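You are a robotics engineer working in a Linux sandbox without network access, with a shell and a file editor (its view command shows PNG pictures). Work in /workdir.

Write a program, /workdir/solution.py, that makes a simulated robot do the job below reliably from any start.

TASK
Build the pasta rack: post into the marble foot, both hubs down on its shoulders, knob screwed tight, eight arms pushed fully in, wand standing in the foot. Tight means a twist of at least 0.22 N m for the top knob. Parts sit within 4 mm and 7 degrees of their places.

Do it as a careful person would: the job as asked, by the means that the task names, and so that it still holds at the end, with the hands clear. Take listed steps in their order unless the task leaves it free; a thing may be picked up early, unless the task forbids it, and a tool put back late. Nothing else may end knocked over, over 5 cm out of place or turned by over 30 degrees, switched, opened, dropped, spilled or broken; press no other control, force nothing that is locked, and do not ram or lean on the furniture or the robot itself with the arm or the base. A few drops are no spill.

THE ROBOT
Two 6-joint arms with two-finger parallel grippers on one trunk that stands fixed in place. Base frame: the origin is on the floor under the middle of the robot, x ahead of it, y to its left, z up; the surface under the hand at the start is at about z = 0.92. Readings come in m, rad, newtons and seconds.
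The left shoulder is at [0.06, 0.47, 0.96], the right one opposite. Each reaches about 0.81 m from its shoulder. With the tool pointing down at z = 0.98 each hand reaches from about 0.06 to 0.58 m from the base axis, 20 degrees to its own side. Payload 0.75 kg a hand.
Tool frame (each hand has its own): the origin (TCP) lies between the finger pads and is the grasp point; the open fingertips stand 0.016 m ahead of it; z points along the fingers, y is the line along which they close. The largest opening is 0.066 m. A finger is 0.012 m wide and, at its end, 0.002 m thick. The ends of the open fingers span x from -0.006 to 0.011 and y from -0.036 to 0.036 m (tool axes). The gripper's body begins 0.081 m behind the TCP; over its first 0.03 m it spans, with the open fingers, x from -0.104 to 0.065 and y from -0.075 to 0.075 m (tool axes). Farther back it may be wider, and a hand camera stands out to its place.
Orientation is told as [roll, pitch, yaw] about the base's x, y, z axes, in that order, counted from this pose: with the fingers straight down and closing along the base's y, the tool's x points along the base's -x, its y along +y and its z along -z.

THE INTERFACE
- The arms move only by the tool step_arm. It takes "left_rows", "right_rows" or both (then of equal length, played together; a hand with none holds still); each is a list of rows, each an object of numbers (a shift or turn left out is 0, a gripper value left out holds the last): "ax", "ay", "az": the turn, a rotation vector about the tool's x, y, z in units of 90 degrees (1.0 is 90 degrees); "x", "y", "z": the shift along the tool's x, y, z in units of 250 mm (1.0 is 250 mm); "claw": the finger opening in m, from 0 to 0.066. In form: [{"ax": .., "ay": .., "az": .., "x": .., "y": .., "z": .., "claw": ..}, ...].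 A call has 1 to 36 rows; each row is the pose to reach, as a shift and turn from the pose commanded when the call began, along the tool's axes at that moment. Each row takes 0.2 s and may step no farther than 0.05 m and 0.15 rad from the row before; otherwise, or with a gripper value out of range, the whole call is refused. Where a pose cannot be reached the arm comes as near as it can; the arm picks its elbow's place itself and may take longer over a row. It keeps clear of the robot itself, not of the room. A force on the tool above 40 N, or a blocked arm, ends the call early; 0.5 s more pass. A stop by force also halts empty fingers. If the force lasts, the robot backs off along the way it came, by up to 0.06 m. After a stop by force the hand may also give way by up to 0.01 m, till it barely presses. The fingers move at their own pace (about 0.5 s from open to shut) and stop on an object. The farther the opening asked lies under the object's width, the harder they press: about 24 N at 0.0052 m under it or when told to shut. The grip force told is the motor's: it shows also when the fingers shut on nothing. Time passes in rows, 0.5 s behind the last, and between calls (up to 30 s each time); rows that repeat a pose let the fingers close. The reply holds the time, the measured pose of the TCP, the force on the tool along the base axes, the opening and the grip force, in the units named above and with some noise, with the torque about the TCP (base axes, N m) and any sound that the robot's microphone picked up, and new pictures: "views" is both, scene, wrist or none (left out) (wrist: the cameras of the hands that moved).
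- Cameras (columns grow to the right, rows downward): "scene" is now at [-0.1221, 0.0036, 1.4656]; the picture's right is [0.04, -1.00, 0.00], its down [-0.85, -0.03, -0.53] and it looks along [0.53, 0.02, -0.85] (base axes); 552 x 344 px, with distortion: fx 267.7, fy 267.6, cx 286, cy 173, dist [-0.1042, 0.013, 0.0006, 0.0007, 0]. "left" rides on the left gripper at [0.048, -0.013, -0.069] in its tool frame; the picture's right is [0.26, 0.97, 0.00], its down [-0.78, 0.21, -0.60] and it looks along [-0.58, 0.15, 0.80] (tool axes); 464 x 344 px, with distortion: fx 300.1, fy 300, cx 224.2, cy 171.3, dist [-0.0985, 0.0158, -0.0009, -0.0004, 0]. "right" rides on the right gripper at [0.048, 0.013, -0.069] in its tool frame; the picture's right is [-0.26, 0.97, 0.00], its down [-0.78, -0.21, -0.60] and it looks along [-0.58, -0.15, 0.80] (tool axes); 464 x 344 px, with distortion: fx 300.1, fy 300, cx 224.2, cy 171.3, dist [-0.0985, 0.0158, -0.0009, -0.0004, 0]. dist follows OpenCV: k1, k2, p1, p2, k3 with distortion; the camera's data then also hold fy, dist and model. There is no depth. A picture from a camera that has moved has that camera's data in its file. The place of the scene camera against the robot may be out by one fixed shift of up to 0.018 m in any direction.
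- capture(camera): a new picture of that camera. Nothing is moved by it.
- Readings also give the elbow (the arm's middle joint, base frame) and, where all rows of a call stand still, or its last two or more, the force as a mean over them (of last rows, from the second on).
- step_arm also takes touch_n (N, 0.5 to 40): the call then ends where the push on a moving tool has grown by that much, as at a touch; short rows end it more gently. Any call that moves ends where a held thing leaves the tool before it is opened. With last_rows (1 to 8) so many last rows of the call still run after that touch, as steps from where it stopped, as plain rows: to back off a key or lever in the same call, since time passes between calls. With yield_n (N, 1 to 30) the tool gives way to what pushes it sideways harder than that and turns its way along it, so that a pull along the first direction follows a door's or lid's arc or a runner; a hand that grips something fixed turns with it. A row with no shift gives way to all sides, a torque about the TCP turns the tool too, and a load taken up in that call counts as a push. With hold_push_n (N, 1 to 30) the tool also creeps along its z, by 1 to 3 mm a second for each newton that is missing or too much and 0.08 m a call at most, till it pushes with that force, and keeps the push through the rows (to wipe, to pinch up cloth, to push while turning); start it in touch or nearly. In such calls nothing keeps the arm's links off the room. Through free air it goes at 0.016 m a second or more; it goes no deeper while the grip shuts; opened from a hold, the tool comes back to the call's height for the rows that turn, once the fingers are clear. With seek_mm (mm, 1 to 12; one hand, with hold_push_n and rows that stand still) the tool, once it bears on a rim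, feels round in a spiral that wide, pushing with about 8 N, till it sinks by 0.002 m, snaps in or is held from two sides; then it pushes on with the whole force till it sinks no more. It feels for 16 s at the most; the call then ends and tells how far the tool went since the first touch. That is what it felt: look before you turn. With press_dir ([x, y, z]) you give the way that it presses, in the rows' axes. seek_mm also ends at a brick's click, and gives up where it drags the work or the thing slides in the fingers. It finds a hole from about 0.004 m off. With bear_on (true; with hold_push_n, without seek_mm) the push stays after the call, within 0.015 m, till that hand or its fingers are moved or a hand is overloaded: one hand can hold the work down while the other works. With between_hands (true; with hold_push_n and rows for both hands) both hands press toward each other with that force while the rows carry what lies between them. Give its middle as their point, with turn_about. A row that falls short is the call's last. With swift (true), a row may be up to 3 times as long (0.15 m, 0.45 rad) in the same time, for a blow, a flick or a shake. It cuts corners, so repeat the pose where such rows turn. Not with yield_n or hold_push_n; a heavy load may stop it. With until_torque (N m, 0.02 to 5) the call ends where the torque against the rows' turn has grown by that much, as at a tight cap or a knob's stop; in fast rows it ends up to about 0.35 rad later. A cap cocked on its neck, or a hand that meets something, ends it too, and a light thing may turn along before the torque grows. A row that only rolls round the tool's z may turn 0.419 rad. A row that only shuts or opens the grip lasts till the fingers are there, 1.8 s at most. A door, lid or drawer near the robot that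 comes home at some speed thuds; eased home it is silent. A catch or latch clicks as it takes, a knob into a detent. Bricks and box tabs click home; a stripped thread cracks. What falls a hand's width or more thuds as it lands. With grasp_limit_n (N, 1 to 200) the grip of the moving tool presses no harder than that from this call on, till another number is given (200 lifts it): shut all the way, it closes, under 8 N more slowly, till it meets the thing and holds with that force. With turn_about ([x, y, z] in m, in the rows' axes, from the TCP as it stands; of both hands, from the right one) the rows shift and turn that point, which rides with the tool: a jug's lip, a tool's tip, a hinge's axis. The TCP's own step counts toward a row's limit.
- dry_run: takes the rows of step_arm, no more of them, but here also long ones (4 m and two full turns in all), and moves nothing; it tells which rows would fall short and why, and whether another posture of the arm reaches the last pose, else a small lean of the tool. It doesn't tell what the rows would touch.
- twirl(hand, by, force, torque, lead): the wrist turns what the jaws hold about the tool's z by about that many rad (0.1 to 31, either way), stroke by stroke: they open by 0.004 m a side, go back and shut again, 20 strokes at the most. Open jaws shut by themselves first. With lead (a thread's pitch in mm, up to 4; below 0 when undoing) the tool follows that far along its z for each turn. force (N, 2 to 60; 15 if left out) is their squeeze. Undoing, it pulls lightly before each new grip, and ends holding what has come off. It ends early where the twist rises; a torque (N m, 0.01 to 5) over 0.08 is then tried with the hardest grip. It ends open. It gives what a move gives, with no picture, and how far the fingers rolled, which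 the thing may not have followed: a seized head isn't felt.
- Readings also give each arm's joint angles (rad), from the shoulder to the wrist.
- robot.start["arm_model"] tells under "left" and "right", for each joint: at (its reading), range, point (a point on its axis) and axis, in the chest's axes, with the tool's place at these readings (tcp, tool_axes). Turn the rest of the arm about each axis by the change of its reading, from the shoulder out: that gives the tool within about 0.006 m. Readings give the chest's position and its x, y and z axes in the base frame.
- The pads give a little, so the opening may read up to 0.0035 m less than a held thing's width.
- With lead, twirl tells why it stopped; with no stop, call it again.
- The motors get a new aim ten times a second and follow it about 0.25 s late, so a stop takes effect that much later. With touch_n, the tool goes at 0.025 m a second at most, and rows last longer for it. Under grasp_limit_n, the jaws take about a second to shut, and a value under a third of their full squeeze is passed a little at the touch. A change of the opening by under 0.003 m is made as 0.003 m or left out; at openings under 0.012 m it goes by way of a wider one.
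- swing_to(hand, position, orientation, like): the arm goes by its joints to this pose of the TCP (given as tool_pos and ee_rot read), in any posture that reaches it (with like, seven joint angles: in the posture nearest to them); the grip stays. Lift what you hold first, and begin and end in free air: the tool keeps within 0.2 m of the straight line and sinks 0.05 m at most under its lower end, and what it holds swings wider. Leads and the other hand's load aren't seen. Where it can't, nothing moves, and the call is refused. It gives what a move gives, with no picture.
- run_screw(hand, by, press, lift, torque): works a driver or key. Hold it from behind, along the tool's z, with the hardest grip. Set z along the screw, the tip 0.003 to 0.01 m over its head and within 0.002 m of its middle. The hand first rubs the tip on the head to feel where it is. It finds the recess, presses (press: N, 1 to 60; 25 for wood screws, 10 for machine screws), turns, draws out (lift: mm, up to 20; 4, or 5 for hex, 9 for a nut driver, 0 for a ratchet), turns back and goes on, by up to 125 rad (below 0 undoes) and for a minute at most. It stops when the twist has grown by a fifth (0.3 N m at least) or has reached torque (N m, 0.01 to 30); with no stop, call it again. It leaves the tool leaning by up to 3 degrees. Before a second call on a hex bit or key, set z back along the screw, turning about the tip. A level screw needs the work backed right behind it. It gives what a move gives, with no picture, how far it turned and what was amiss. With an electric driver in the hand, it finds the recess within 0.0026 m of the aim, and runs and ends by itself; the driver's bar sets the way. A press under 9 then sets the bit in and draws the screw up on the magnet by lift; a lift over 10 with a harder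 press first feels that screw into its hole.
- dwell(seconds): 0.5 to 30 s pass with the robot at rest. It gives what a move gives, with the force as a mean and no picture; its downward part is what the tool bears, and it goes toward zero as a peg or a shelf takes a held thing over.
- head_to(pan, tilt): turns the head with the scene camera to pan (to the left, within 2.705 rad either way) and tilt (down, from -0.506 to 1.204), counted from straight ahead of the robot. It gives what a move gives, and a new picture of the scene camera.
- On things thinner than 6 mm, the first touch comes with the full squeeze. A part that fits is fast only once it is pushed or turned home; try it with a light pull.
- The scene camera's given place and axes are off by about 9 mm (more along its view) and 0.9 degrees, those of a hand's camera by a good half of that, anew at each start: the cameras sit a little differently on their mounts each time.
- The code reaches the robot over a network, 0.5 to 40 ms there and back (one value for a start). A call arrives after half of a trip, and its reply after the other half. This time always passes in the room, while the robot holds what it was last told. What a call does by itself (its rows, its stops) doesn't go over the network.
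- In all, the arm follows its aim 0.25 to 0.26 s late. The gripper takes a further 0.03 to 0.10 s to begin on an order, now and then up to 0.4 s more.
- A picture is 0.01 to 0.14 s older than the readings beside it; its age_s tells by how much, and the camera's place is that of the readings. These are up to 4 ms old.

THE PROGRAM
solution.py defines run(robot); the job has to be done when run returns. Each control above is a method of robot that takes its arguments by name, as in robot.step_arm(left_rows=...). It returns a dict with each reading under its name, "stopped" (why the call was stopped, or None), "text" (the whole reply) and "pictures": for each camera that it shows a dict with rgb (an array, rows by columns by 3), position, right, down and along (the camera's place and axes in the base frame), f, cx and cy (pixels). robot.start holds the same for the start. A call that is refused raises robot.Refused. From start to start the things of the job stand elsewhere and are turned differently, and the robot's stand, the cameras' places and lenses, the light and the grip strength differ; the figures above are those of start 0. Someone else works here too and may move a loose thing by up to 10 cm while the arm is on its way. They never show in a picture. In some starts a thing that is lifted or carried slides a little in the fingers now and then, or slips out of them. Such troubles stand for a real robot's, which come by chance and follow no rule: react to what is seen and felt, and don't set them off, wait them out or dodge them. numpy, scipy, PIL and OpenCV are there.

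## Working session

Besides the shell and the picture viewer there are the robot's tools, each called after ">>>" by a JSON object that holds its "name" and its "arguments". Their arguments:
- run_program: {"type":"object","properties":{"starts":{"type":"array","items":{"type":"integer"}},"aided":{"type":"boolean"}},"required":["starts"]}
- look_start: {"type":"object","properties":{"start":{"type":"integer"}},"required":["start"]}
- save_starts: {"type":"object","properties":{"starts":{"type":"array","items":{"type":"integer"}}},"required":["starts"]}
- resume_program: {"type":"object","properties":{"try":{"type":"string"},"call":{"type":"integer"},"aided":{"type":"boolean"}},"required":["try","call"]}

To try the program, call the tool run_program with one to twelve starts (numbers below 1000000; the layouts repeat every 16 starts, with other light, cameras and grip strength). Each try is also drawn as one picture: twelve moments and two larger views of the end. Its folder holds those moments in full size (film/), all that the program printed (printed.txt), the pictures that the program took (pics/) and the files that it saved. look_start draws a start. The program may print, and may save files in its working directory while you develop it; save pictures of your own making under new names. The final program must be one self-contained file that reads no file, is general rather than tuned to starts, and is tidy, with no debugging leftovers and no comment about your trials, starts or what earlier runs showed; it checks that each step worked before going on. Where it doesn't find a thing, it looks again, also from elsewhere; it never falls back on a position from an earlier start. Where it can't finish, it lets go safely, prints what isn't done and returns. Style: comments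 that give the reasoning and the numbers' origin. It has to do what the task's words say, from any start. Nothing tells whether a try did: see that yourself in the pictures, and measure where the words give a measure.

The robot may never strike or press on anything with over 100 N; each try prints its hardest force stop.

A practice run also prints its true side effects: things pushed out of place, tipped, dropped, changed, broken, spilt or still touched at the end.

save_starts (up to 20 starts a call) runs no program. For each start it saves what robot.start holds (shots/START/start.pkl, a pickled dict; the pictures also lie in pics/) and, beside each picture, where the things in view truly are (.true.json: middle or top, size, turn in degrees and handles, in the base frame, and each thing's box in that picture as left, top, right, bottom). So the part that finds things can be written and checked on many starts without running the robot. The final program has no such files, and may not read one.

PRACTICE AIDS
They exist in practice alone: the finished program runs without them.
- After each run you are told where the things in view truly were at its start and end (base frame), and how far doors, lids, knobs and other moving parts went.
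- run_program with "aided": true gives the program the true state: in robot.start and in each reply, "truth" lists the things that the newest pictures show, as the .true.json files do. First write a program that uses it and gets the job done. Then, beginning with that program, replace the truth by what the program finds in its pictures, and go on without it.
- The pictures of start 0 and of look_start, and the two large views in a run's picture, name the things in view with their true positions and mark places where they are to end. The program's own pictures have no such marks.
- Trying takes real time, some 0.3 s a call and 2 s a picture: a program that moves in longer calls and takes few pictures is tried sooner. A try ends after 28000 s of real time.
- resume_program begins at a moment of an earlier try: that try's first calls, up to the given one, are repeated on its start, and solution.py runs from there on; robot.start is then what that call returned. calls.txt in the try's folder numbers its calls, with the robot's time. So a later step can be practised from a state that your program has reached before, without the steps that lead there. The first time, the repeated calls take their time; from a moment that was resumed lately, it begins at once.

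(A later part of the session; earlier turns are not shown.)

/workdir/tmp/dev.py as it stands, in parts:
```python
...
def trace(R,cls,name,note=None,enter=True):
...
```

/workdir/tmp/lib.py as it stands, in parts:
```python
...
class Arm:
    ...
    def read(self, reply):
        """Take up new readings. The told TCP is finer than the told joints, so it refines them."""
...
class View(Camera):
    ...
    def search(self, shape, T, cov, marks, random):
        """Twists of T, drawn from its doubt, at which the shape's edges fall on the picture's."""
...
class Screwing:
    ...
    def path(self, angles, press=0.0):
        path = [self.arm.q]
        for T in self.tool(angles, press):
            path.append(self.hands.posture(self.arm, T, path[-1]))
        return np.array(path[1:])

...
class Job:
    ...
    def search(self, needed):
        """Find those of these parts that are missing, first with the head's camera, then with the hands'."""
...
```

View /workdir/tmp/o121.png

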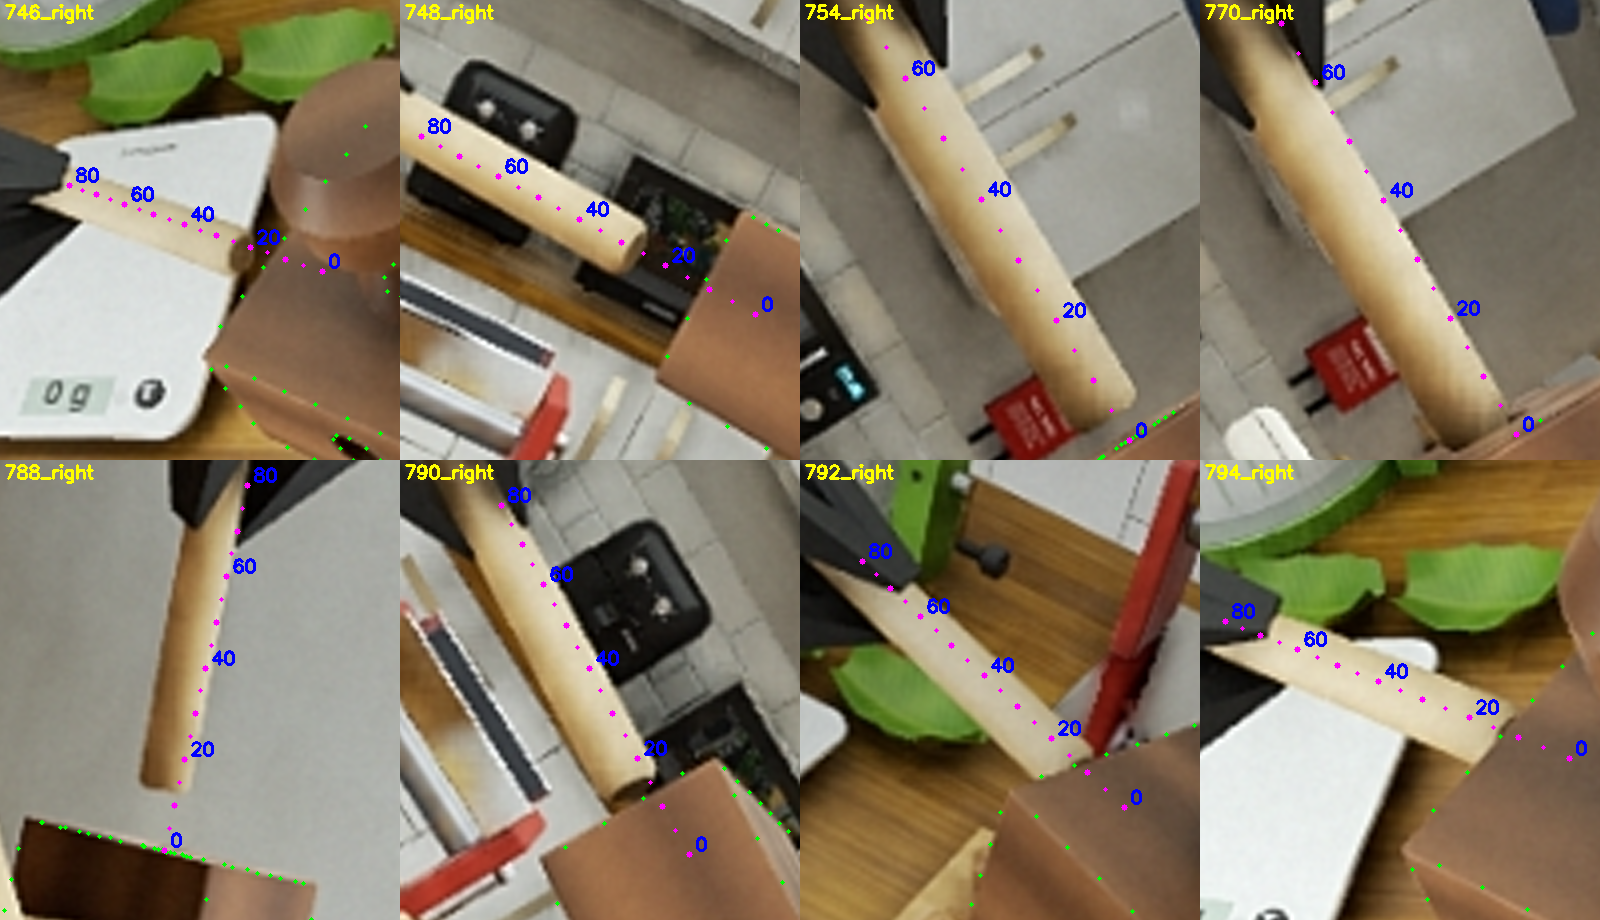

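```bash
cd /workdir && cat > tmp/catches.py <<'E'
import glob,re,sys
tot=0;caught=[]
for f in sorted(sum((glob.glob(f'runs/{r}_start*/trace.txt') for r in sys.argv[1:]),[])):
    L=open(f).read().split('\n'); cur=None
    for i,l in enumerate(L):
        m=re.search(r'c fit (.*?) @',l)
        if m: cur=m.group(1); start=i
        if re.search(r'\benter [0-9]',l): e0=i
        if re.search(r'\benter (->|!!)',l) and cur and cur.startswith('rod'):
            tot+=1; seg=L[e0:i+1]
            n=sum('height_in_picture' in x for x in seg)+sum(bool(re.search(r'creep .*-> False',x)) for x in seg)
            if n>1:
                nxt=[x for x in L[i:i+40] if re.search(r'height_in_picture|sits|PRINT',x)][:4]
                caught.append((f,e0,cur,n,[re.sub(r'\s+',' ',x)[16:100] for x in nxt]))
print(tot,len(caught))
for c in caught: print(c)
E
ls runs | cut -d_ -f1 | sort | uniq -c | tail -14 | tr '\n' ' '; ls runs/0{28,29,31,33,34,36,37,38,39}_start*/trace.txt 2>/dev/null | cut -d_ -f1 | uniq -c; python3 tmp/catches.py 027 028 029 031 034 037 038 039
```

```text
      1 028      12 029      12 030      12 031      12 032       1 033       1 034      12 035      12 036       1 037       1 038      12 039       1 040      12 041       1 runs/028
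     12 runs/029
     12 runs/031
     12 runs/036
      1 runs/037
      1 runs/038
     12 runs/039
289 16
('runs/029_start74/trace.txt', 367, 'rod 3', 2, ['eight_in_picture -> 0.7m err [-0.4 0.2 -3.7 -0. 0.1 -0.1] F[ 6. 16. -0.]', 'its rod 3 -> True [ 2.5 0.6 0.8 -0.4 2.7 0. ]', 'height_in_picture -> 10.6m err [-0.6 0.6 10.2 0.3 0.1 0.1] F[-7. -6. -4.]'])
('runs/029_start76/trace.txt', 323, 'rod 1', 2, ['eight_in_picture -> -0.3m err [-0.8 -0.7 -4.1 -0.1 0.2 0. ] F[13. -8. 2.]', 'its rod 1 -> True [ 3.2 -0.3 1. 0.2 3.2 0. ]'])
('runs/029_start76/trace.txt', 466, 'rod 4', 2, ['height_in_picture -> 0.0m err [-0.2 -0.2 -2.4 0.1 -0.2 -0. ] F[ 6. 15. 7.]', 'sits rod 4 -> True [ 3.6 -0.5 1.3 0.3 3.5 0. ]', 'height_in_picture -> 11.4m err [-0.5 -0.5 11.7 0.1 -0.5 -0.2] F[7. 6. 3.]'])
('runs/029_start77/trace.txt', 327, 'rod 2', 2, ['eight_in_picture -> -0.6m err [-0.3 -1.3 -4. -0.3 0.2 0.2] F[13. 8. 4.]', 'its rod 2 -> True [ 3.1 -0.3 0.1 0.3 3.1 0. ]'])
('runs/029_start77/trace.txt', 545, 'rod 7', 2, ['height_in_picture -> -0.0m err [-0.4 -0.7 -4.2 -0.1 -0.1 -0. ] F[-8. -7. -7.]', 'sits rod 7 -> True [2.4 0.1 0.7 0.2 2.3 0. ]'])
('runs/029_start79/trace.txt', 374, 'rod 3', 2, ['eight_in_picture -> 0.3m err [-0.8 -0.6 -2.6 0.2 -0.2 -0. ] F[ 8. 5. -1.]', 'its rod 3 -> True [ 2.4 0.3 0.9 -0.4 2.6 -0. ]', 'eight_in_picture -> 10.2m err [-0.1 0.2 11.4 0. 0.2 -0.2] F[-3. -8. -1.]'])
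('runs/029_start83/trace.txt', 321, 'rod 1', 2, ['eight_in_picture -> 0.8m err [-0.3 0.1 -3.9 0.3 0.2 0.2] F[13. -5. 6.]', 'sits rod 1 -> True [ 3.5 -0.8 1. 0.7 3.4 0. ]'])
('runs/029_start85/trace.txt', 390, 'rod 3', 2, ['height_in_picture -> 0.8m err [-0.7 0.5 -4.3 0.4 0. -0.1] F[12. 7. 2.]', 'sits rod 3 -> True [ 2.4 0.5 1.4 -0.4 2.4 0. ]'])
('runs/031_start89/trace.txt', 466, 'rod 4', 2, ['height_in_picture -> -1.0m err [ 0. 0.7 -3.1 0.3 0.1 -0.1] F[13. 6. 3.]', 'sits rod 4 -> True [ 3.4 0. 1.7 -0.2 3.4 0. ]'])
('runs/031_start89/trace.txt', 651, 'rod 8', 2, ['height_in_picture -> -1.4m err [-0.4 0.2 -4.2 0. -0. 0.1] F[ -4. -13. -7.]', 'sits rod 8 -> True [ 3.2 0.2 0.8 -0.3 3. 0. ]'])
('runs/031_start90/trace.txt', 324, 'rod 2', 2, ['eight_in_picture -> -0.2m err [-0.6 -0.2 -4. 0.3 0. 0.1] F[13. 6. 0.]', 'its rod 2 -> True [ 2.1 -0.4 0.5 0.2 2.2 0. ]', 'eight_in_picture -> 10.5m err [-0.6 0.1 11.3 0.1 -0.1 -0.1] F[-2. -7. 1.]'])
('runs/031_start96/trace.txt', 291, 'rod 1', 2, ['eight_in_picture -> 1.6m err [-1. 0.4 -3. 0.1 0.1 -0.1] F[ -6. 11. -10.]', 'eight_in_picture -> 1.5m err [-1.2 0.1 -6.2 0.1 -0.1 -0.1] F[ -6. 10. -12.]', 'its rod 1 -> True [ 1.5 1.3 0.3 -1.2 1.7 0. ]'])
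('runs/039_start113/trace.txt', 614, 'rod 8', 2, ['height_in_picture -> 1.8m err [-1.1 0.3 -3.3 -0. 0.3 -0.1] F[ -4. -12. 0.]', 'height_in_picture -> 0.2m err [-1.2 0.3 -6.7 0.2 0.1 -0.1] F[ -6. -14. -1.]', 'sits rod 8 -> True [ 2. 0.2 0.4 -0.3 1.9 -0. ]'])
('runs/039_start115/trace.txt', 410, 'rod 3', 2, ['height_in_picture -> -1.0m err [-0.4 0.6 -4.1 0.2 0.1 -0.1] F[ 5. 17. -0.]', 'sits rod 3 -> True [ 3.8 -0.3 1. 0. 3.8 -0. ]', 'height_in_picture -> 11.4m err [ 0. -0.1 10.5 0.1 0. -0.1] F[ 2. 0. -5.]'])
('runs/039_start117/trace.txt', 353, 'rod 2', 2, ['eight_in_picture -> -0.6m err [-0.1 0. -3.6 -0.1 0.1 -0.1] F[-4. 6. -3.]', 'its rod 2 -> True [ 3. 0.3 0.9 -0.4 3. -0. ]', 'height_in_picture -> 11.5m err [-0.4 -0.2 11.7 -0.2 0.2 0. ] F[11. 7. 1.]'])
('runs/039_start117/trace.txt', 648, 'rod 8', 2, ['height_in_picture -> -0.2m err [-0.4 0.3 -3.4 0.2 0.4 -0.1] F[-9. -6. 0.]', 'sits rod 8 -> True [ 3.6 -0.5 1.3 0.3 3.7 0. ]'])
```

```bash
cd /workdir && for x in "039_start113 614" "039_start115 410" "039_start117 353" "039_start117 648" "031_start96 291"; do set -- $x; echo "== $1"; sed -n "$(( $2 + 1 )),\$p" runs/$1/trace.txt | awk '{print} /push_home ->/{exit}' | sed -E 's/ +/ /g' | cut -d' ' -f2,5- | grep -v -E '^[0-9]+ look ' | cut -c1-190; done
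```

```text
== 039_start113
1804s 19.3m
1808s 24.3m 10.0m -> True err [-0.3 0.6 24.6 0.1 -0. -0.3] F[-4. -9. -1.]
1810s left [rod 8 pale hub] 3 -> [rod 8 pale hub] 
1810s rod 8:0.79/14/1 pale hub:0.80/53/1 | rod 8 off [3 3 0] | pale hub off [3 4 1]
1813s left [rod 8 pale hub] 3 -> [rod 8 pale hub] 
1813s rod 8:0.81/22/6 pale hub:0.80/59/2 | rod 8 off [2 4 1] | pale hub off [3 4 1]
1817s left [rod 8 pale hub] 3 -> [rod 8 pale hub] 
1817s rod 8:0.92/23/0 pale hub:0.74/45/1 pale hub*3:0.75/45/0 | rod 8 off [3 3 1] | pale hub off [3 4 1]
1817s left rod 8 pale hub [ 0.41 -0.04 1.16] 0.7m -> [rod 8 pale hub] 0.73
1820s 22.3m -> None err [-0.4 0.3 22.9 0.1 -0. -0. ] F[0. 2. 4.]
1825s 11.3m 2.5m -> True err [-0.6 -0.4 12. 0. 0.1 0.1] F[ 0. -2. 4.]
1825s left [pale hub rod 8] -> [pale hub rod 8] 
1825s pale hub:0.68/59/2 pale hub*3:0.69/60/0 rod 8:0.85/20/2 K1(rod 5) | pale hub off [4 4 1] | rod 8 off [2 3 1]
1825s -> 16.4m err [-0.6 -0.4 12. 0. 0.1 0.1] F[ 0. -2. 4.]
1829s 20.0m -> None err [ 0.4 0.2 19.9 0.1 -0.1 0.1] F[ 3. 9. -2.]
1834s left [rod 8 pale hub] 3 -> [rod 8 pale hub] 
1834s rod 8:0.76/22/0 pale hub:0.78/37/3 | rod 8 off [3 3 1] | pale hub off [3 4 1]
1837s left [rod 8 pale hub] 3 -> [rod 8 pale hub] 
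1837s rod 8:0.86/24/0 pale hub:0.75/40/0 pale hub*3:0.77/40/1 | rod 8 off [3 3 1] | pale hub off [3 4 1]
1840s left [rod 8 pale hub] 3 -> [rod 8 pale hub] 
1840s rod 8:0.89/24/1 pale hub:0.81/38/3 | rod 8 off [3 4 1] | pale hub off [3 4 1]
1842s left [rod 8 pale hub] 3 -> [rod 8 pale hub] 
1842s rod 8:0.93/22/1 pale hub:0.73/38/1 pale hub*3:0.71/41/0 | rod 8 off [2 4 1] | pale hub off [3 4 1]
1845s left [rod 8 pale hub] 3 -> [rod 8 pale hub] 
1845s rod 8:0.97/14/1 pale hub:0.71/43/1 pale hub*3:0.74/43/1 | rod 8 off [2 4 0] | pale hub off [3 4 1]
1845s left rod 8 pale hub [ 0.42 -0.04 1.16] 0.7m -> [rod 8 pale hub] 0.86
1848s 22.3m -> None err [ 0. -0.3 22. -0.1 -0.3 0. ] F[ 1. 2. -4.]
1853s 11.3m 2.5m -> True err [-0.5 0.5 11.6 0.1 0.2 0.1] F[ -5. -11. 1.]
1853s left [pale hub rod 8] -> [pale hub rod 8] 
1853s pale hub:0.73/40/1 pale hub*3:0.74/40/0 rod 8:0.86/23/0 | pale hub off [3 4 1] | rod 8 off [3 3 0]
1853s -> 14.1m err [-0.5 0.5 11.6 0.1 0.2 0.1] F[ -5. -11. 1.]
1853s -> None err [-0.5 0.5 11.6 0.1 0.2 0.1] F[ -5. -11. 1.]
1853s 
1858s 0 5.0m -> True err [-0.5 -0.5 0.1 -0.1 0.2 -0. ] F[ -4. -11. 0.]
1859s left [pale hub rod 8] -> [pale hub rod 8] 
1859s pale hub:0.71/40/2 pale hub*3:0.70/42/1 rod 8:0.91/21/0 K1(rod 3) | pale hub off [3 4 1] | rod 8 off [2 4 1]
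1859s -> 1.8m err [-1.1 0.3 -3.3 -0. 0.3 -0.1] F[ -4. -12. 0.]
1860s left [pale hub rod 8] -> [pale hub rod 8] 
1860s pale hub:0.74/38/4 pale hub*3:0.77/37/1 rod 8:0.88/21/0 | pale hub off [3 3 1] | rod 8 off [3 4 0]
1860s -> 0.2m err [-1.2 0.3 -6.7 0.2 0.1 -0.1] F[ -6. -14. -1.]
1862s -> None err [-0.5 -0.4 -2.5 -0.1 0. 0.1] F[ 5. 12. -1.]
== 039_start115
864 enter 19.3m
870 creep 24.3m 10.0m -> True err [ 0.2 -0.2 23.2 -0. -0. 0. ] F[ 2. 6. -4.]
872 fingers:0.85/58/0 rod 3:0.86/33/10 rod 3*3:0.87/33/1 pale hub:0.63/62/7 pale hub*3:0.65/64/0 | rod 3 off [-1 2 1] | pale hub off [1 3 0]
874 fingers:0.88/58/0 rod 3:0.86/39/1 pale hub:0.86/56/2 | rod 3 off [-1 3 0] | pale hub off [1 2 0]
874 watch left rod 3 pale hub [0.4 0.03 1.16] 0.7m -> [rod 3 pale hub] 0.63
878 line_up 22.3m -> None err [ 0.2 -0. 22.3 -0. -0. -0. ] F[2. 3. 3.]
884 creep 11.3m 2.5m -> True err [-0.2 0.8 12.5 -0.1 0.1 -0.1] F[ 4. 16. 0.]
885 fingers:0.87/58/0 pale hub:0.80/53/5 rod 3:0.82/38/4 | pale hub off [2 3 1] | rod 3 off [0 3 1]
885 height_in_picture -> 17.6m err [-0.2 0.8 12.5 -0.1 0.1 -0.1] F[ 4. 16. 0.]
889 line_up 20.5m -> None err [ 0.1 -0.1 20.4 0. 0.1 -0. ] F[ 7. 19. 0.]
891 fingers:0.90/58/0 rod 3:0.77/37/0 pale hub:0.82/50/6 | rod 3 off [-1 2 1] | pale hub off [1 2 0]
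893 fingers:0.87/58/0 rod 3:0.86/37/2 pale hub:0.65/43/3 pale hub*3:0.72/43/0 | rod 3 off [0 2 0] | pale hub off [1 2 0]
893 watch left rod 3 pale hub [0.4 0.02 1.16] 0.7m -> [rod 3 pale hub] 0.69
898 line_up 22.3m -> None err [ 0. -0.3 22. 0. 0. 0. ] F[ -4. -16. -2.]
904 creep 11.3m 2.5m -> True err [ 0.2 -0.5 10.8 0.2 0.1 0.1] F[ 5. 11. -1.]
905 fingers:0.89/58/0 pale hub:0.69/48/0 pale hub*3:0.70/47/0 rod 3:0.90/31/2 | pale hub off [1 2 0] | rod 3 off [0 2 1]
905 height_in_picture -> 10.2m err [ 0.2 -0.5 10.8 0.2 0.1 0.1] F[ 5. 11. -1.]
905 enter -> None err [ 0.2 -0.5 10.8 0.2 0.1 0.1] F[ 5. 11. -1.]
905 push_home 
909 creep 0 5.0m -> True err [-0.5 0.1 -0.2 0.1 -0.1 -0. ] F[ 5. 15. -2.]
911 fingers:0.85/58/0 pale hub:0.63/39/3 pale hub*3:0.67/40/1 rod 3:0.93/27/1 | pale hub off [1 3 1] | rod 3 off [0 2 0]
911 height_in_picture -> -1.0m err [-0.4 0.6 -4.1 0.2 0.1 -0.1] F[ 5. 17. -0.]
912 push_home -> None err [ 0.1 -0.8 -1.9 -0.2 -0.1 0. ] F[ -5. -13. -1.]
== 039_start117
717 enter 19.3m
720 creep 24.3m 10.0m -> True err [-0. -0.5 25.4 -0.3 -0.2 -0.3] F[-6. 4. -3.]
722 fingers:0.85/66/0 rod 2:0.79/29/1 dark hub:0.78/74/3 | rod 2 off [-1 0 1] | dark hub off [-1 -1 1]
722 watch right rod 2 dark hub [0.42 0.04 1.23] 0.7m -> [dark hub rod 2] 0.78
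725 line_up 22.3m -> None err [-0. 0.3 22.1 0.1 -0. 0.1] F[-7. 4. -3.]
731 creep 11.3m 2.5m -> True err [-0.5 0.7 10.6 0.1 0.1 -0.1] F[ 0. -0. 4.]
732 fingers:0.89/66/0 dark hub:0.71/81/4 dark hub*3:0.72/81/1 rod 2:0.70/25/2 rod 2*3:0.72/29/0 | dark hub off [-1 -1 1] | rod 2 off [ 0 -1 1]
732 height_in_picture -> 18.0m err [-0.5 0.7 10.6 0.1 0.1 -0.1] F[ 0. -0. 4.]
735 line_up 18.6m -> None err [-0. 0.5 18.3 0. -0.1 -0.2] F[ 1. 1. -5.]
737 fingers:0.82/66/1 rod 2:0.89/24/1 dark hub:0.73/53/11 dark hub*3:0.76/72/2 K1(dark hub) | rod 2 off [ 0 -1 1] | dark hub off [ 1 -1 1]
739 fingers:0.88/66/0 rod 2:0.90/24/0 dark hub:0.68/47/3 dark hub*3:0.73/47/2 | rod 2 off [ 0 -1 2] | dark hub off [ 1 -1 0]
741 fingers:0.77/66/1 rod 2:0.82/29/1 dark hub:0.70/73/12 dark hub*3:0.81/73/1 K1(dark hub) | rod 2 off [ 0 -2 1] | dark hub off [ 0 -1 1]
743 fingers:0.90/66/0 rod 2:0.76/29/2 dark hub:0.72/76/4 dark hub*3:0.72/76/0 | rod 2 off [ 0 -1 1] | dark hub off [ 0 -1 1]
745 fingers:0.91/66/0 rod 2:0.77/28/1 dark hub:0.77/76/2 | rod 2 off [ 0 -2 1] | dark hub off [ 0 -1 1]
745 watch right rod 2 dark hub [0.41 0.04 1.23] 0.7m -> [dark hub rod 2] 0.94
748 line_up 22.3m -> None err [ 0.3 -0. 21.5 0. -0. -0.1] F[ 3. -2. -3.]
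754 creep 11.3m 2.5m -> True err [ 0.5 -0. 11.4 -0.1 -0.1 -0.1] F[ 6. -5. 2.]
755 fingers:0.90/66/0 dark hub:0.81/76/2 rod 2:0.72/25/0 rod 2*3:0.71/25/0 | dark hub off [ 0 -1 1] | rod 2 off [ 0 -1 2]
755 height_in_picture -> 10.0m err [ 0.5 -0. 11.4 -0.1 -0.1 -0.1] F[ 6. -5. 2.]
755 enter -> None err [ 0.5 -0. 11.4 -0.1 -0.1 -0.1] F[ 6. -5. 2.]
755 push_home 
759 creep 0 5.0m -> True err [ 0.2 -0.7 0.8 -0.1 0.3 0. ] F[ 0. -2. 5.]
761 fingers:0.89/66/0 dark hub:0.76/78/4 rod 2:0.66/24/1 rod 2*3:0.63/24/0 | dark hub off [-1 -1 1] | rod 2 off [-1 -1 1]
761 height_in_picture -> -0.6m err [-0.1 0. -3.6 -0.1 0.1 -0.1] F[-4. 6. -3.]
762 push_home -> None err [-0.4 -1.4 -1.3 -0.3 0. -0.1] F[ 2. -2. -2.]
== 039_start117
1975s 19.3m
1978s 24.3m 10.0m -> True err [-0.3 -0.6 25.5 -0.2 0.1 0.1] F[-8. -6. 0.]
1982s left [rod 8 pale hub] 3 -> [rod 8 pale hub] 
1982s rod 8:0.70/35/0 rod 8*3:0.69/35/0 pale hub:0.85/65/4 | rod 8 off [0 0 1] | pale hub off [0 0 1]
1982s left rod 8 pale hub [ 0.37 -0.01 1.16] 0.7m -> [rod 8 pale hub] 0.64
1989s 22.3m -> None err [ 0.3 -0.5 22.4 0. 0.1 0.1] F[-5. -5. -1.]
1995s 11.3m 2.5m -> True err [-0.1 0.2 11. 0. -0. -0.1] F[-5. -5. 0.]
1995s left [pale hub rod 8] -> [pale hub rod 8] 
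1995s pale hub:0.80/56/2 rod 8:0.66/32/1 rod 8*3:0.71/34/3 K4(rod 8) | pale hub off [0 0 1] | rod 8 off [-5 -2 1]
1995s -> 16.6m err [-0.1 0.2 11. 0. -0. -0.1] F[-5. -5. 0.]
1998s 19.0m -> None err [ 0.1 -0.1 19.2 -0. -0.1 0. ] F[ 0. -1. 3.]
2001s left [rod 8 pale hub] 3 -> [rod 8 pale hub] 
2001s rod 8:0.70/41/1 rod 8*3:0.68/42/0 pale hub:0.86/58/4 | rod 8 off [-1 0 1] | pale hub off [0 0 1]
2008s left [rod 8 pale hub] 3 -> [rod 8 pale hub] 
2008s rod 8:0.83/21/0 pale hub:0.75/60/1 | rod 8 off [-1 1 1] | pale hub off [0 0 1]
2008s left rod 8 pale hub [ 0.37 -0.01 1.16] 0.7m -> [rod 8 pale hub] 0.70
2016s 22.3m -> None err [ 0.9 -0.4 21.9 -0.2 -0. 0.1] F[-8. -6. 0.]
2022s 11.3m 2.5m -> True err [ 0. -0. 11.4 -0. -0.1 -0.1] F[-7. -5. -0.]
2022s left [pale hub rod 8] -> [pale hub rod 8] 
2022s pale hub:0.74/64/1 pale hub*3:0.75/62/0 rod 8:0.81/12/0 | pale hub off [ 0 -1 1] | rod 8 off [-1 0 1]
2022s -> 11.4m err [ 0. -0. 11.4 -0. -0.1 -0.1] F[-7. -5. -0.]
2022s -> None err [ 0. -0. 11.4 -0. -0.1 -0.1] F[-7. -5. -0.]
2022s 
2026s 0 5.0m -> True err [ 0.3 0.1 -0.1 0.1 0.1 -0. ] F[-8. -6. 0.]
2027s left [pale hub rod 8] -> [pale hub rod 8] 
2027s pale hub:0.74/59/3 pale hub*3:0.76/58/1 rod 8:0.86/12/0 | pale hub off [0 0 1] | rod 8 off [-1 0 1]
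2027s -> -0.2m err [-0.4 0.3 -3.4 0.2 0.4 -0.1] F[-9. -6. 0.]
2028s -> None err [ 0. 0.6 -2.2 0.2 -0.1 0.1] F[ 6. 5. -1.]
== 031_start96
693 enter 19.3m
695 creep 24.3m 10.0m -> True err [-0.6 -0.1 23.2 -0.1 0.3 -0.3] F[ -8. 8. -10.]
697 fingers:0.93/66/0 rod 1:0.61/21/1 rod 1*3:0.62/19/0 dark hub:0.78/75/2 | rod 1 off [7 5 1] | dark hub off [6 4 0]
697 watch right rod 1 dark hub [0.4 0.04 1.23] 0.7m -> [dark hub rod 1] 0.77
705 line_up 22.3m -> None err [-0.3 0.3 21.7 0.3 0.3 -0. ] F[ 10. -10. 9.]
714 creep 11.3m 2.5m -> True err [ 0.5 -0.4 11.9 -0.1 -0.1 0. ] F[-2. 4. -3.]
715 fingers:0.93/66/0 dark hub:0.72/83/3 dark hub*3:0.72/83/1 rod 1:0.63/21/0 rod 1*3:0.64/22/0 | dark hub off [6 4 0] | rod 1 off [7 5 0]
715 height_in_picture -> 18.9m err [ 0.5 -0.4 11.9 -0.1 -0.1 0. ] F[-2. 4. -3.]
723 line_up 19.9m -> None err [-0.8 0.1 20.2 0. -0.1 0.1] F[ 8. -8. 7.]
725 fingers:0.88/66/1 rod 1:0.65/27/1 rod 1*3:0.65/27/0 dark hub:0.82/73/7 | rod 1 off [7 5 0] | dark hub off [5 4 1]
727 fingers:0.93/66/0 rod 1:0.51/17/0 rod 1*3:0.69/18/0 K1(rod 1) dark hub:0.70/60/3 dark hub*3:0.75/62/3 | rod 1 off [6 6 1] | dark hub off [5 4 0]
729 fingers:0.85/66/0 rod 1:0.48/28/0 rod 1*3:0.70/27/0 K1(rod 1) dark hub:0.78/73/3 | rod 1 off [8 6 0] | dark hub off [6 4 0]
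731 fingers:0.90/66/0 rod 1:0.60/14/2 rod 1*3:0.65/14/0 dark hub:0.81/71/5 | rod 1 off [7 7 0] | dark hub off [6 4 0]
733 fingers:0.88/66/0 rod 1:0.68/27/3 rod 1*3:0.68/28/0 rod 1*9:0.68/27/0 dark hub:0.65/71/10 dark hub*3:0.70/71/0 dark hub*9:0.71/71/0 K1(dark hub) | rod 1 off [7 5 1] | dark hub off [5 4 0
733 watch right rod 1 dark hub [0.4 0.03 1.23] 0.7m -> [dark hub rod 1] 1.49
735 line_up 22.3m -> None err [-0.2 0.4 21.5 -0.1 -0. 0.3] F[ -7. 10. -10.]
744 creep 11.3m 2.5m -> True err [ 1.4 0.1 11.3 0.2 -0.1 -0. ] F[ -7. 9. -11.]
745 fingers:0.92/66/0 dark hub:0.68/73/0 dark hub*3:0.69/73/1 rod 1:0.68/28/2 rod 1*3:0.69/28/0 | dark hub off [5 4 0] | rod 1 off [7 5 0]
745 height_in_picture -> 10.3m err [ 1.4 0.1 11.3 0.2 -0.1 -0. ] F[ -7. 9. -11.]
745 enter -> None err [ 1.4 0.1 11.3 0.2 -0.1 -0. ] F[ -7. 9. -11.]
745 push_home 
751 creep 0 5.0m -> True err [-1.1 -0.1 -1.8 0.2 0.1 -0.4] F[-4. 5. -4.]
753 fingers:0.90/66/0 dark hub:0.62/71/2 dark hub*3:0.64/72/1 rod 1:0.72/26/1 rod 1*3:0.73/26/0 | dark hub off [5 4 0] | rod 1 off [6 5 0]
753 height_in_picture -> 1.6m err [-1. 0.4 -3. 0.1 0.1 -0.1] F[ -6. 11. -10.]
755 fingers:0.87/66/0 dark hub:0.59/69/4 dark hub*3:0.60/70/1 rod 1:0.76/27/0 | dark hub off [5 4 0] | rod 1 off [7 5 0]
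755 height_in_picture -> 1.5m err [-1.2 0.1 -6.2 0.1 -0.1 -0.1] F[ -6. 10. -12.]
756 push_home -> None err [ 0.1 -1.3 0.2 -0.1 -0.2 0.2] F[ 9. -11. 10.]
```

```bash
cd /workdir && cat > tmp/scenes.py <<'E'
import sys,glob,os,cv2,numpy as np
run,a,b,step,out=sys.argv[1],int(sys.argv[2]),int(sys.argv[3]),int(sys.argv[4]),sys.argv[5]
n=lambda f:int(os.path.basename(f).split('_')[0])
fs=sorted((f for f in glob.glob(f'runs/{run}/pics/*scene.png') if a<=n(f)<=b),key=n)[::step]
tiles=[]
for f in fs:
    im=cv2.resize(cv2.imread(f)[50:290,110:510],(350,210),interpolation=cv2.INTER_AREA)
    cv2.putText(im,run[-3:]+' '+os.path.basename(f)[:-10],(3,14),cv2.FONT_HERSHEY_SIMPLEX,0.5,(0,255,255),1); tiles.append(im)
while len(tiles)%4: tiles.append(np.zeros_like(tiles[0]))
cv2.imwrite(out,np.vstack([np.hstack(tiles[i:i+4]) for i in range(0,len(tiles),4)])); print(len(fs))
E
python3 tmp/scenes.py 041_start129 960 1700 1 tmp/s129.png; python3 tmp/scenes.py 041_start125 600 1400 1 tmp/s125.png
```

```text
22
23
```

View /workdir/tmp/s129.png

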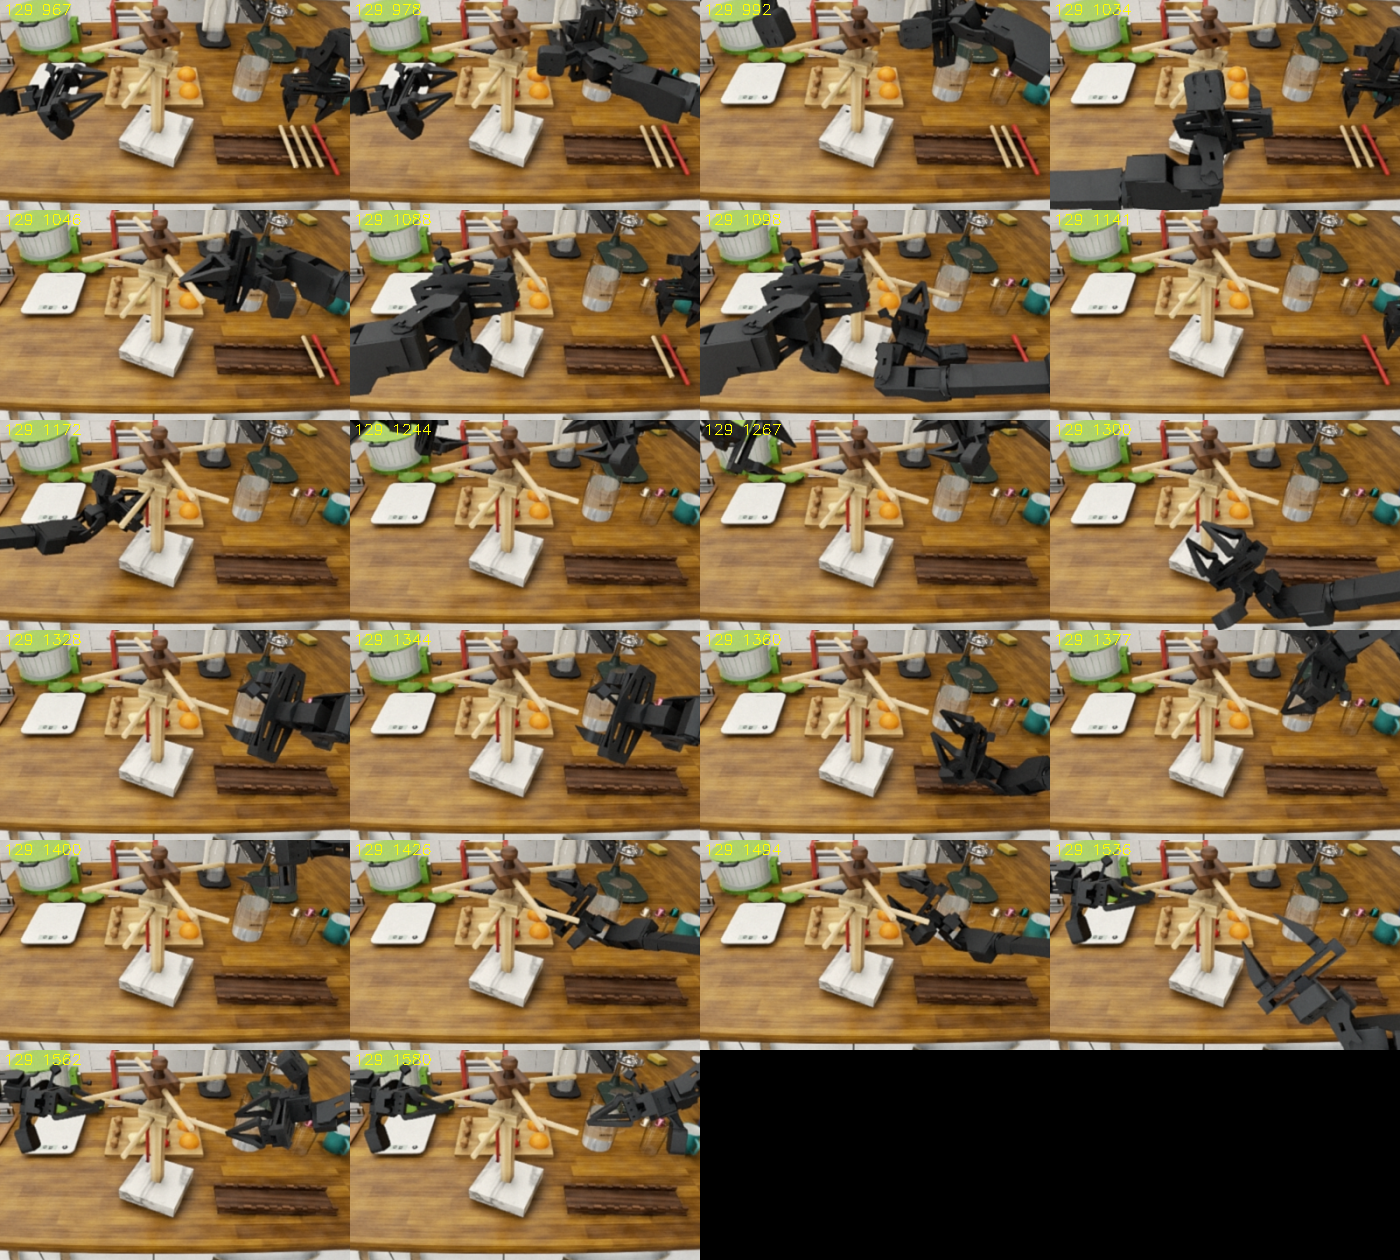

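View /workdir/tmp/s125.png

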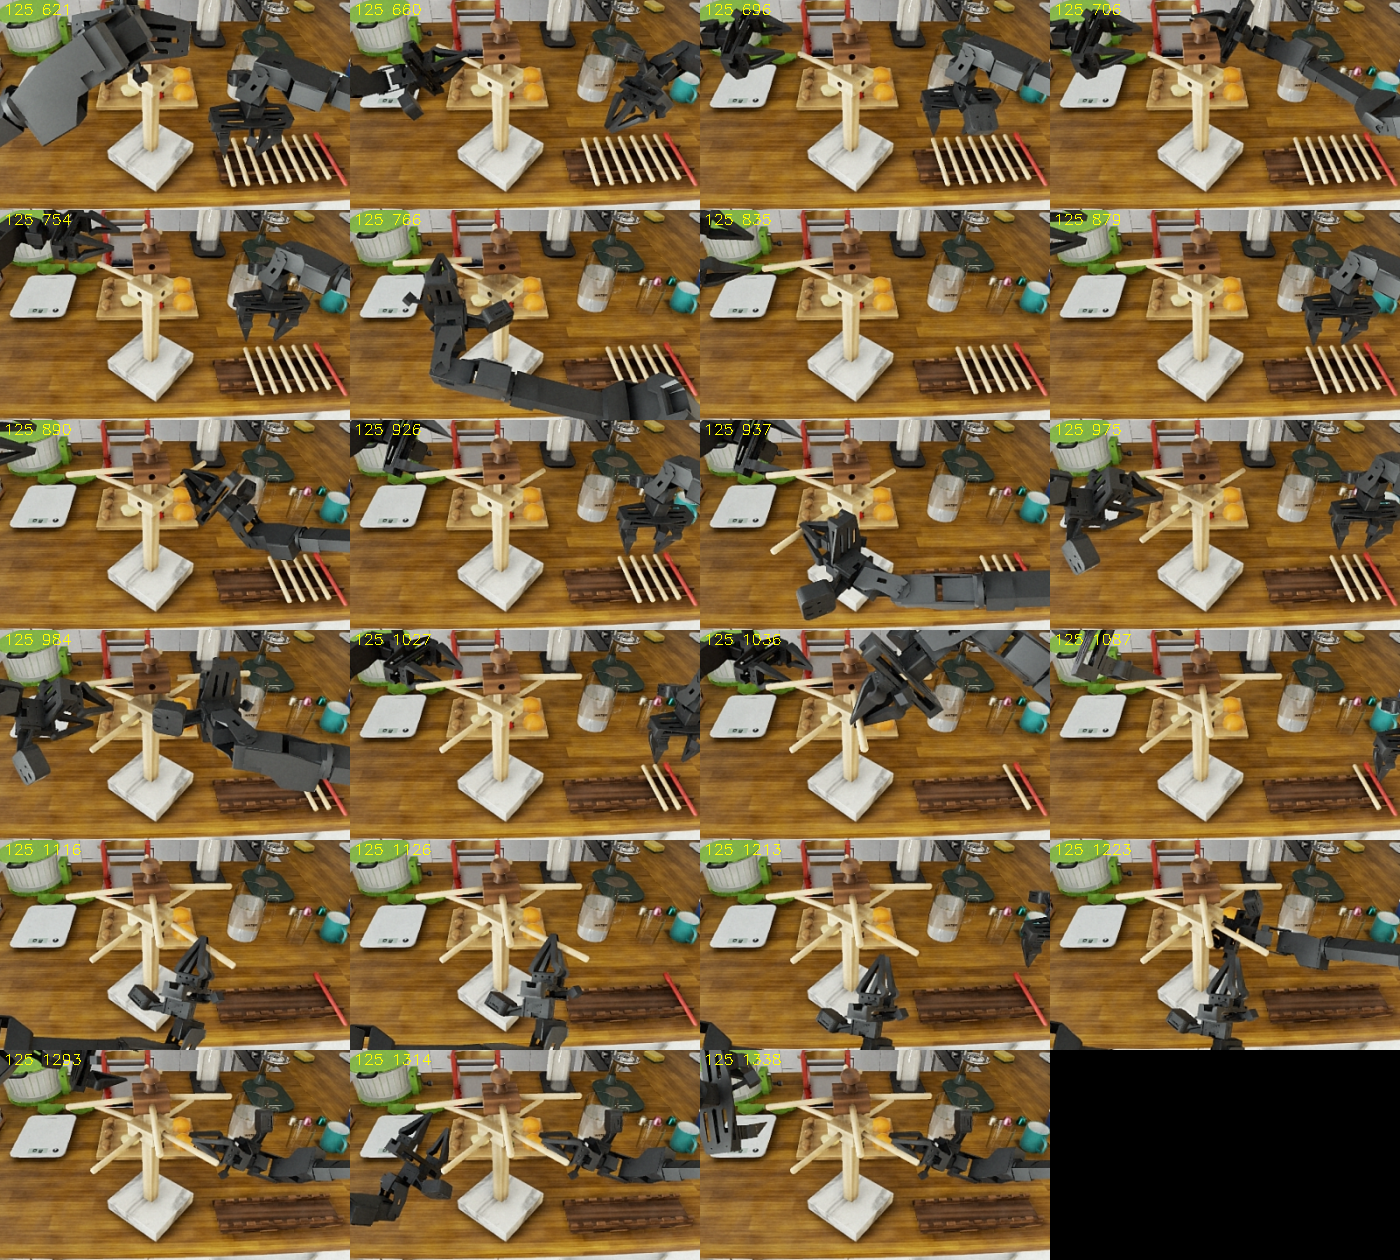

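```bash
cd /workdir && python3 - <<'E'
import glob,os,cv2,numpy as np
n=lambda f:int(os.path.basename(f).split('_')[0])
rows=[]
for s,a,b in((121,220,340),(122,5,110),(126,100,260),(127,5,170)):
    fs=sorted((f for f in glob.glob(f'runs/041_start{s}/pics/*scene.png') if a<=n(f)<=b),key=n)
    print(s,[n(f) for f in fs]); fs=fs[:5]; t=[]
    for f in fs:
        im=cv2.resize(cv2.imread(f)[90:290,20:380],(300,167),interpolation=cv2.INTER_AREA)
        cv2.putText(im,f'{s} {n(f)}',(3,14),0,0.5,(0,255,255),1); t.append(im)
    rows.append(np.hstack(t+[t[0]*0]*(5-len(t))))
cv2.imwrite('tmp/moved.png',np.vstack(rows))
E
cmp solution.py runs/041_start121/solution.py && echo "solution.py is the file that was tried"; grep -n "#" solution.py | grep -i -E "\b(trial|tried|earlier run|practice|start [0-9]|seed|debug)"
```

```text
121 [228, 267, 317, 325, 335]
122 [5, 8, 46, 54, 67, 80, 84]
126 [111, 146, 218, 225, 234]
127 [5, 8, 47, 58, 67, 70, 106, 108, 158]
solution.py is the file that was tried
```

View /workdir/tmp/moved.png

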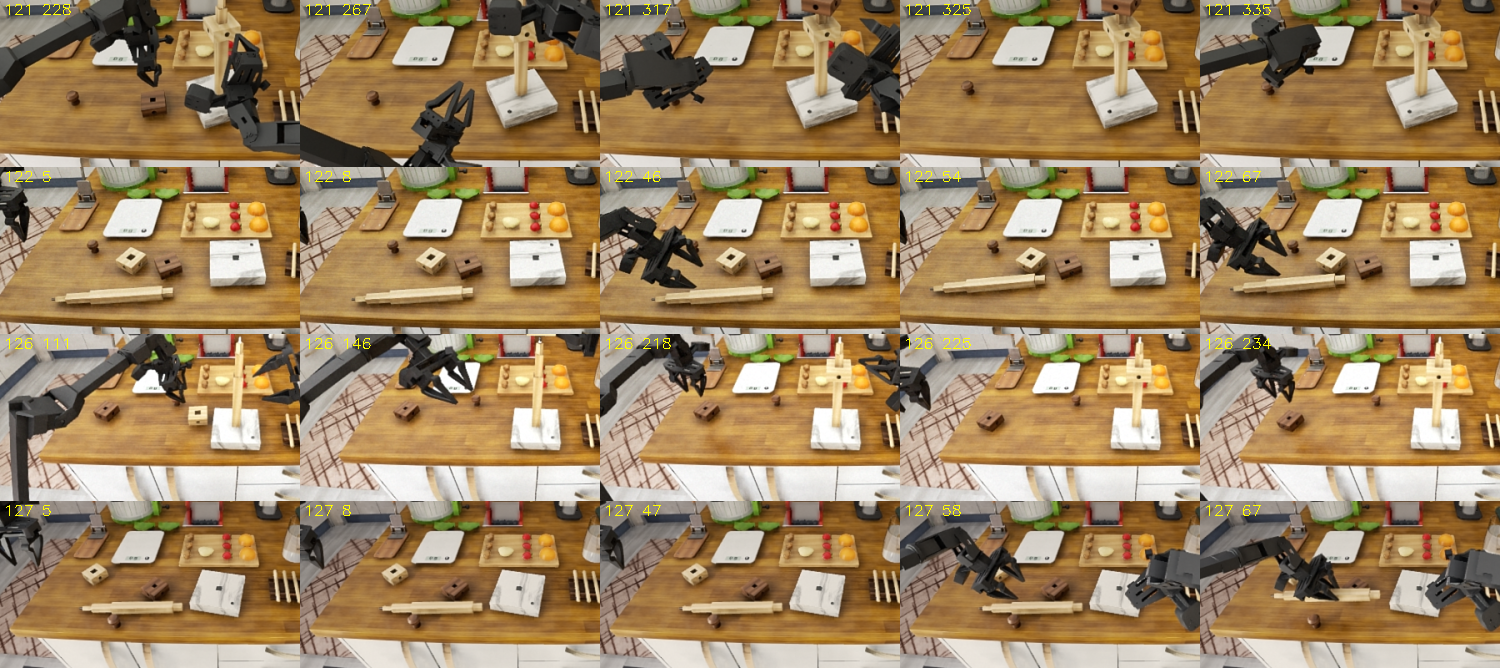

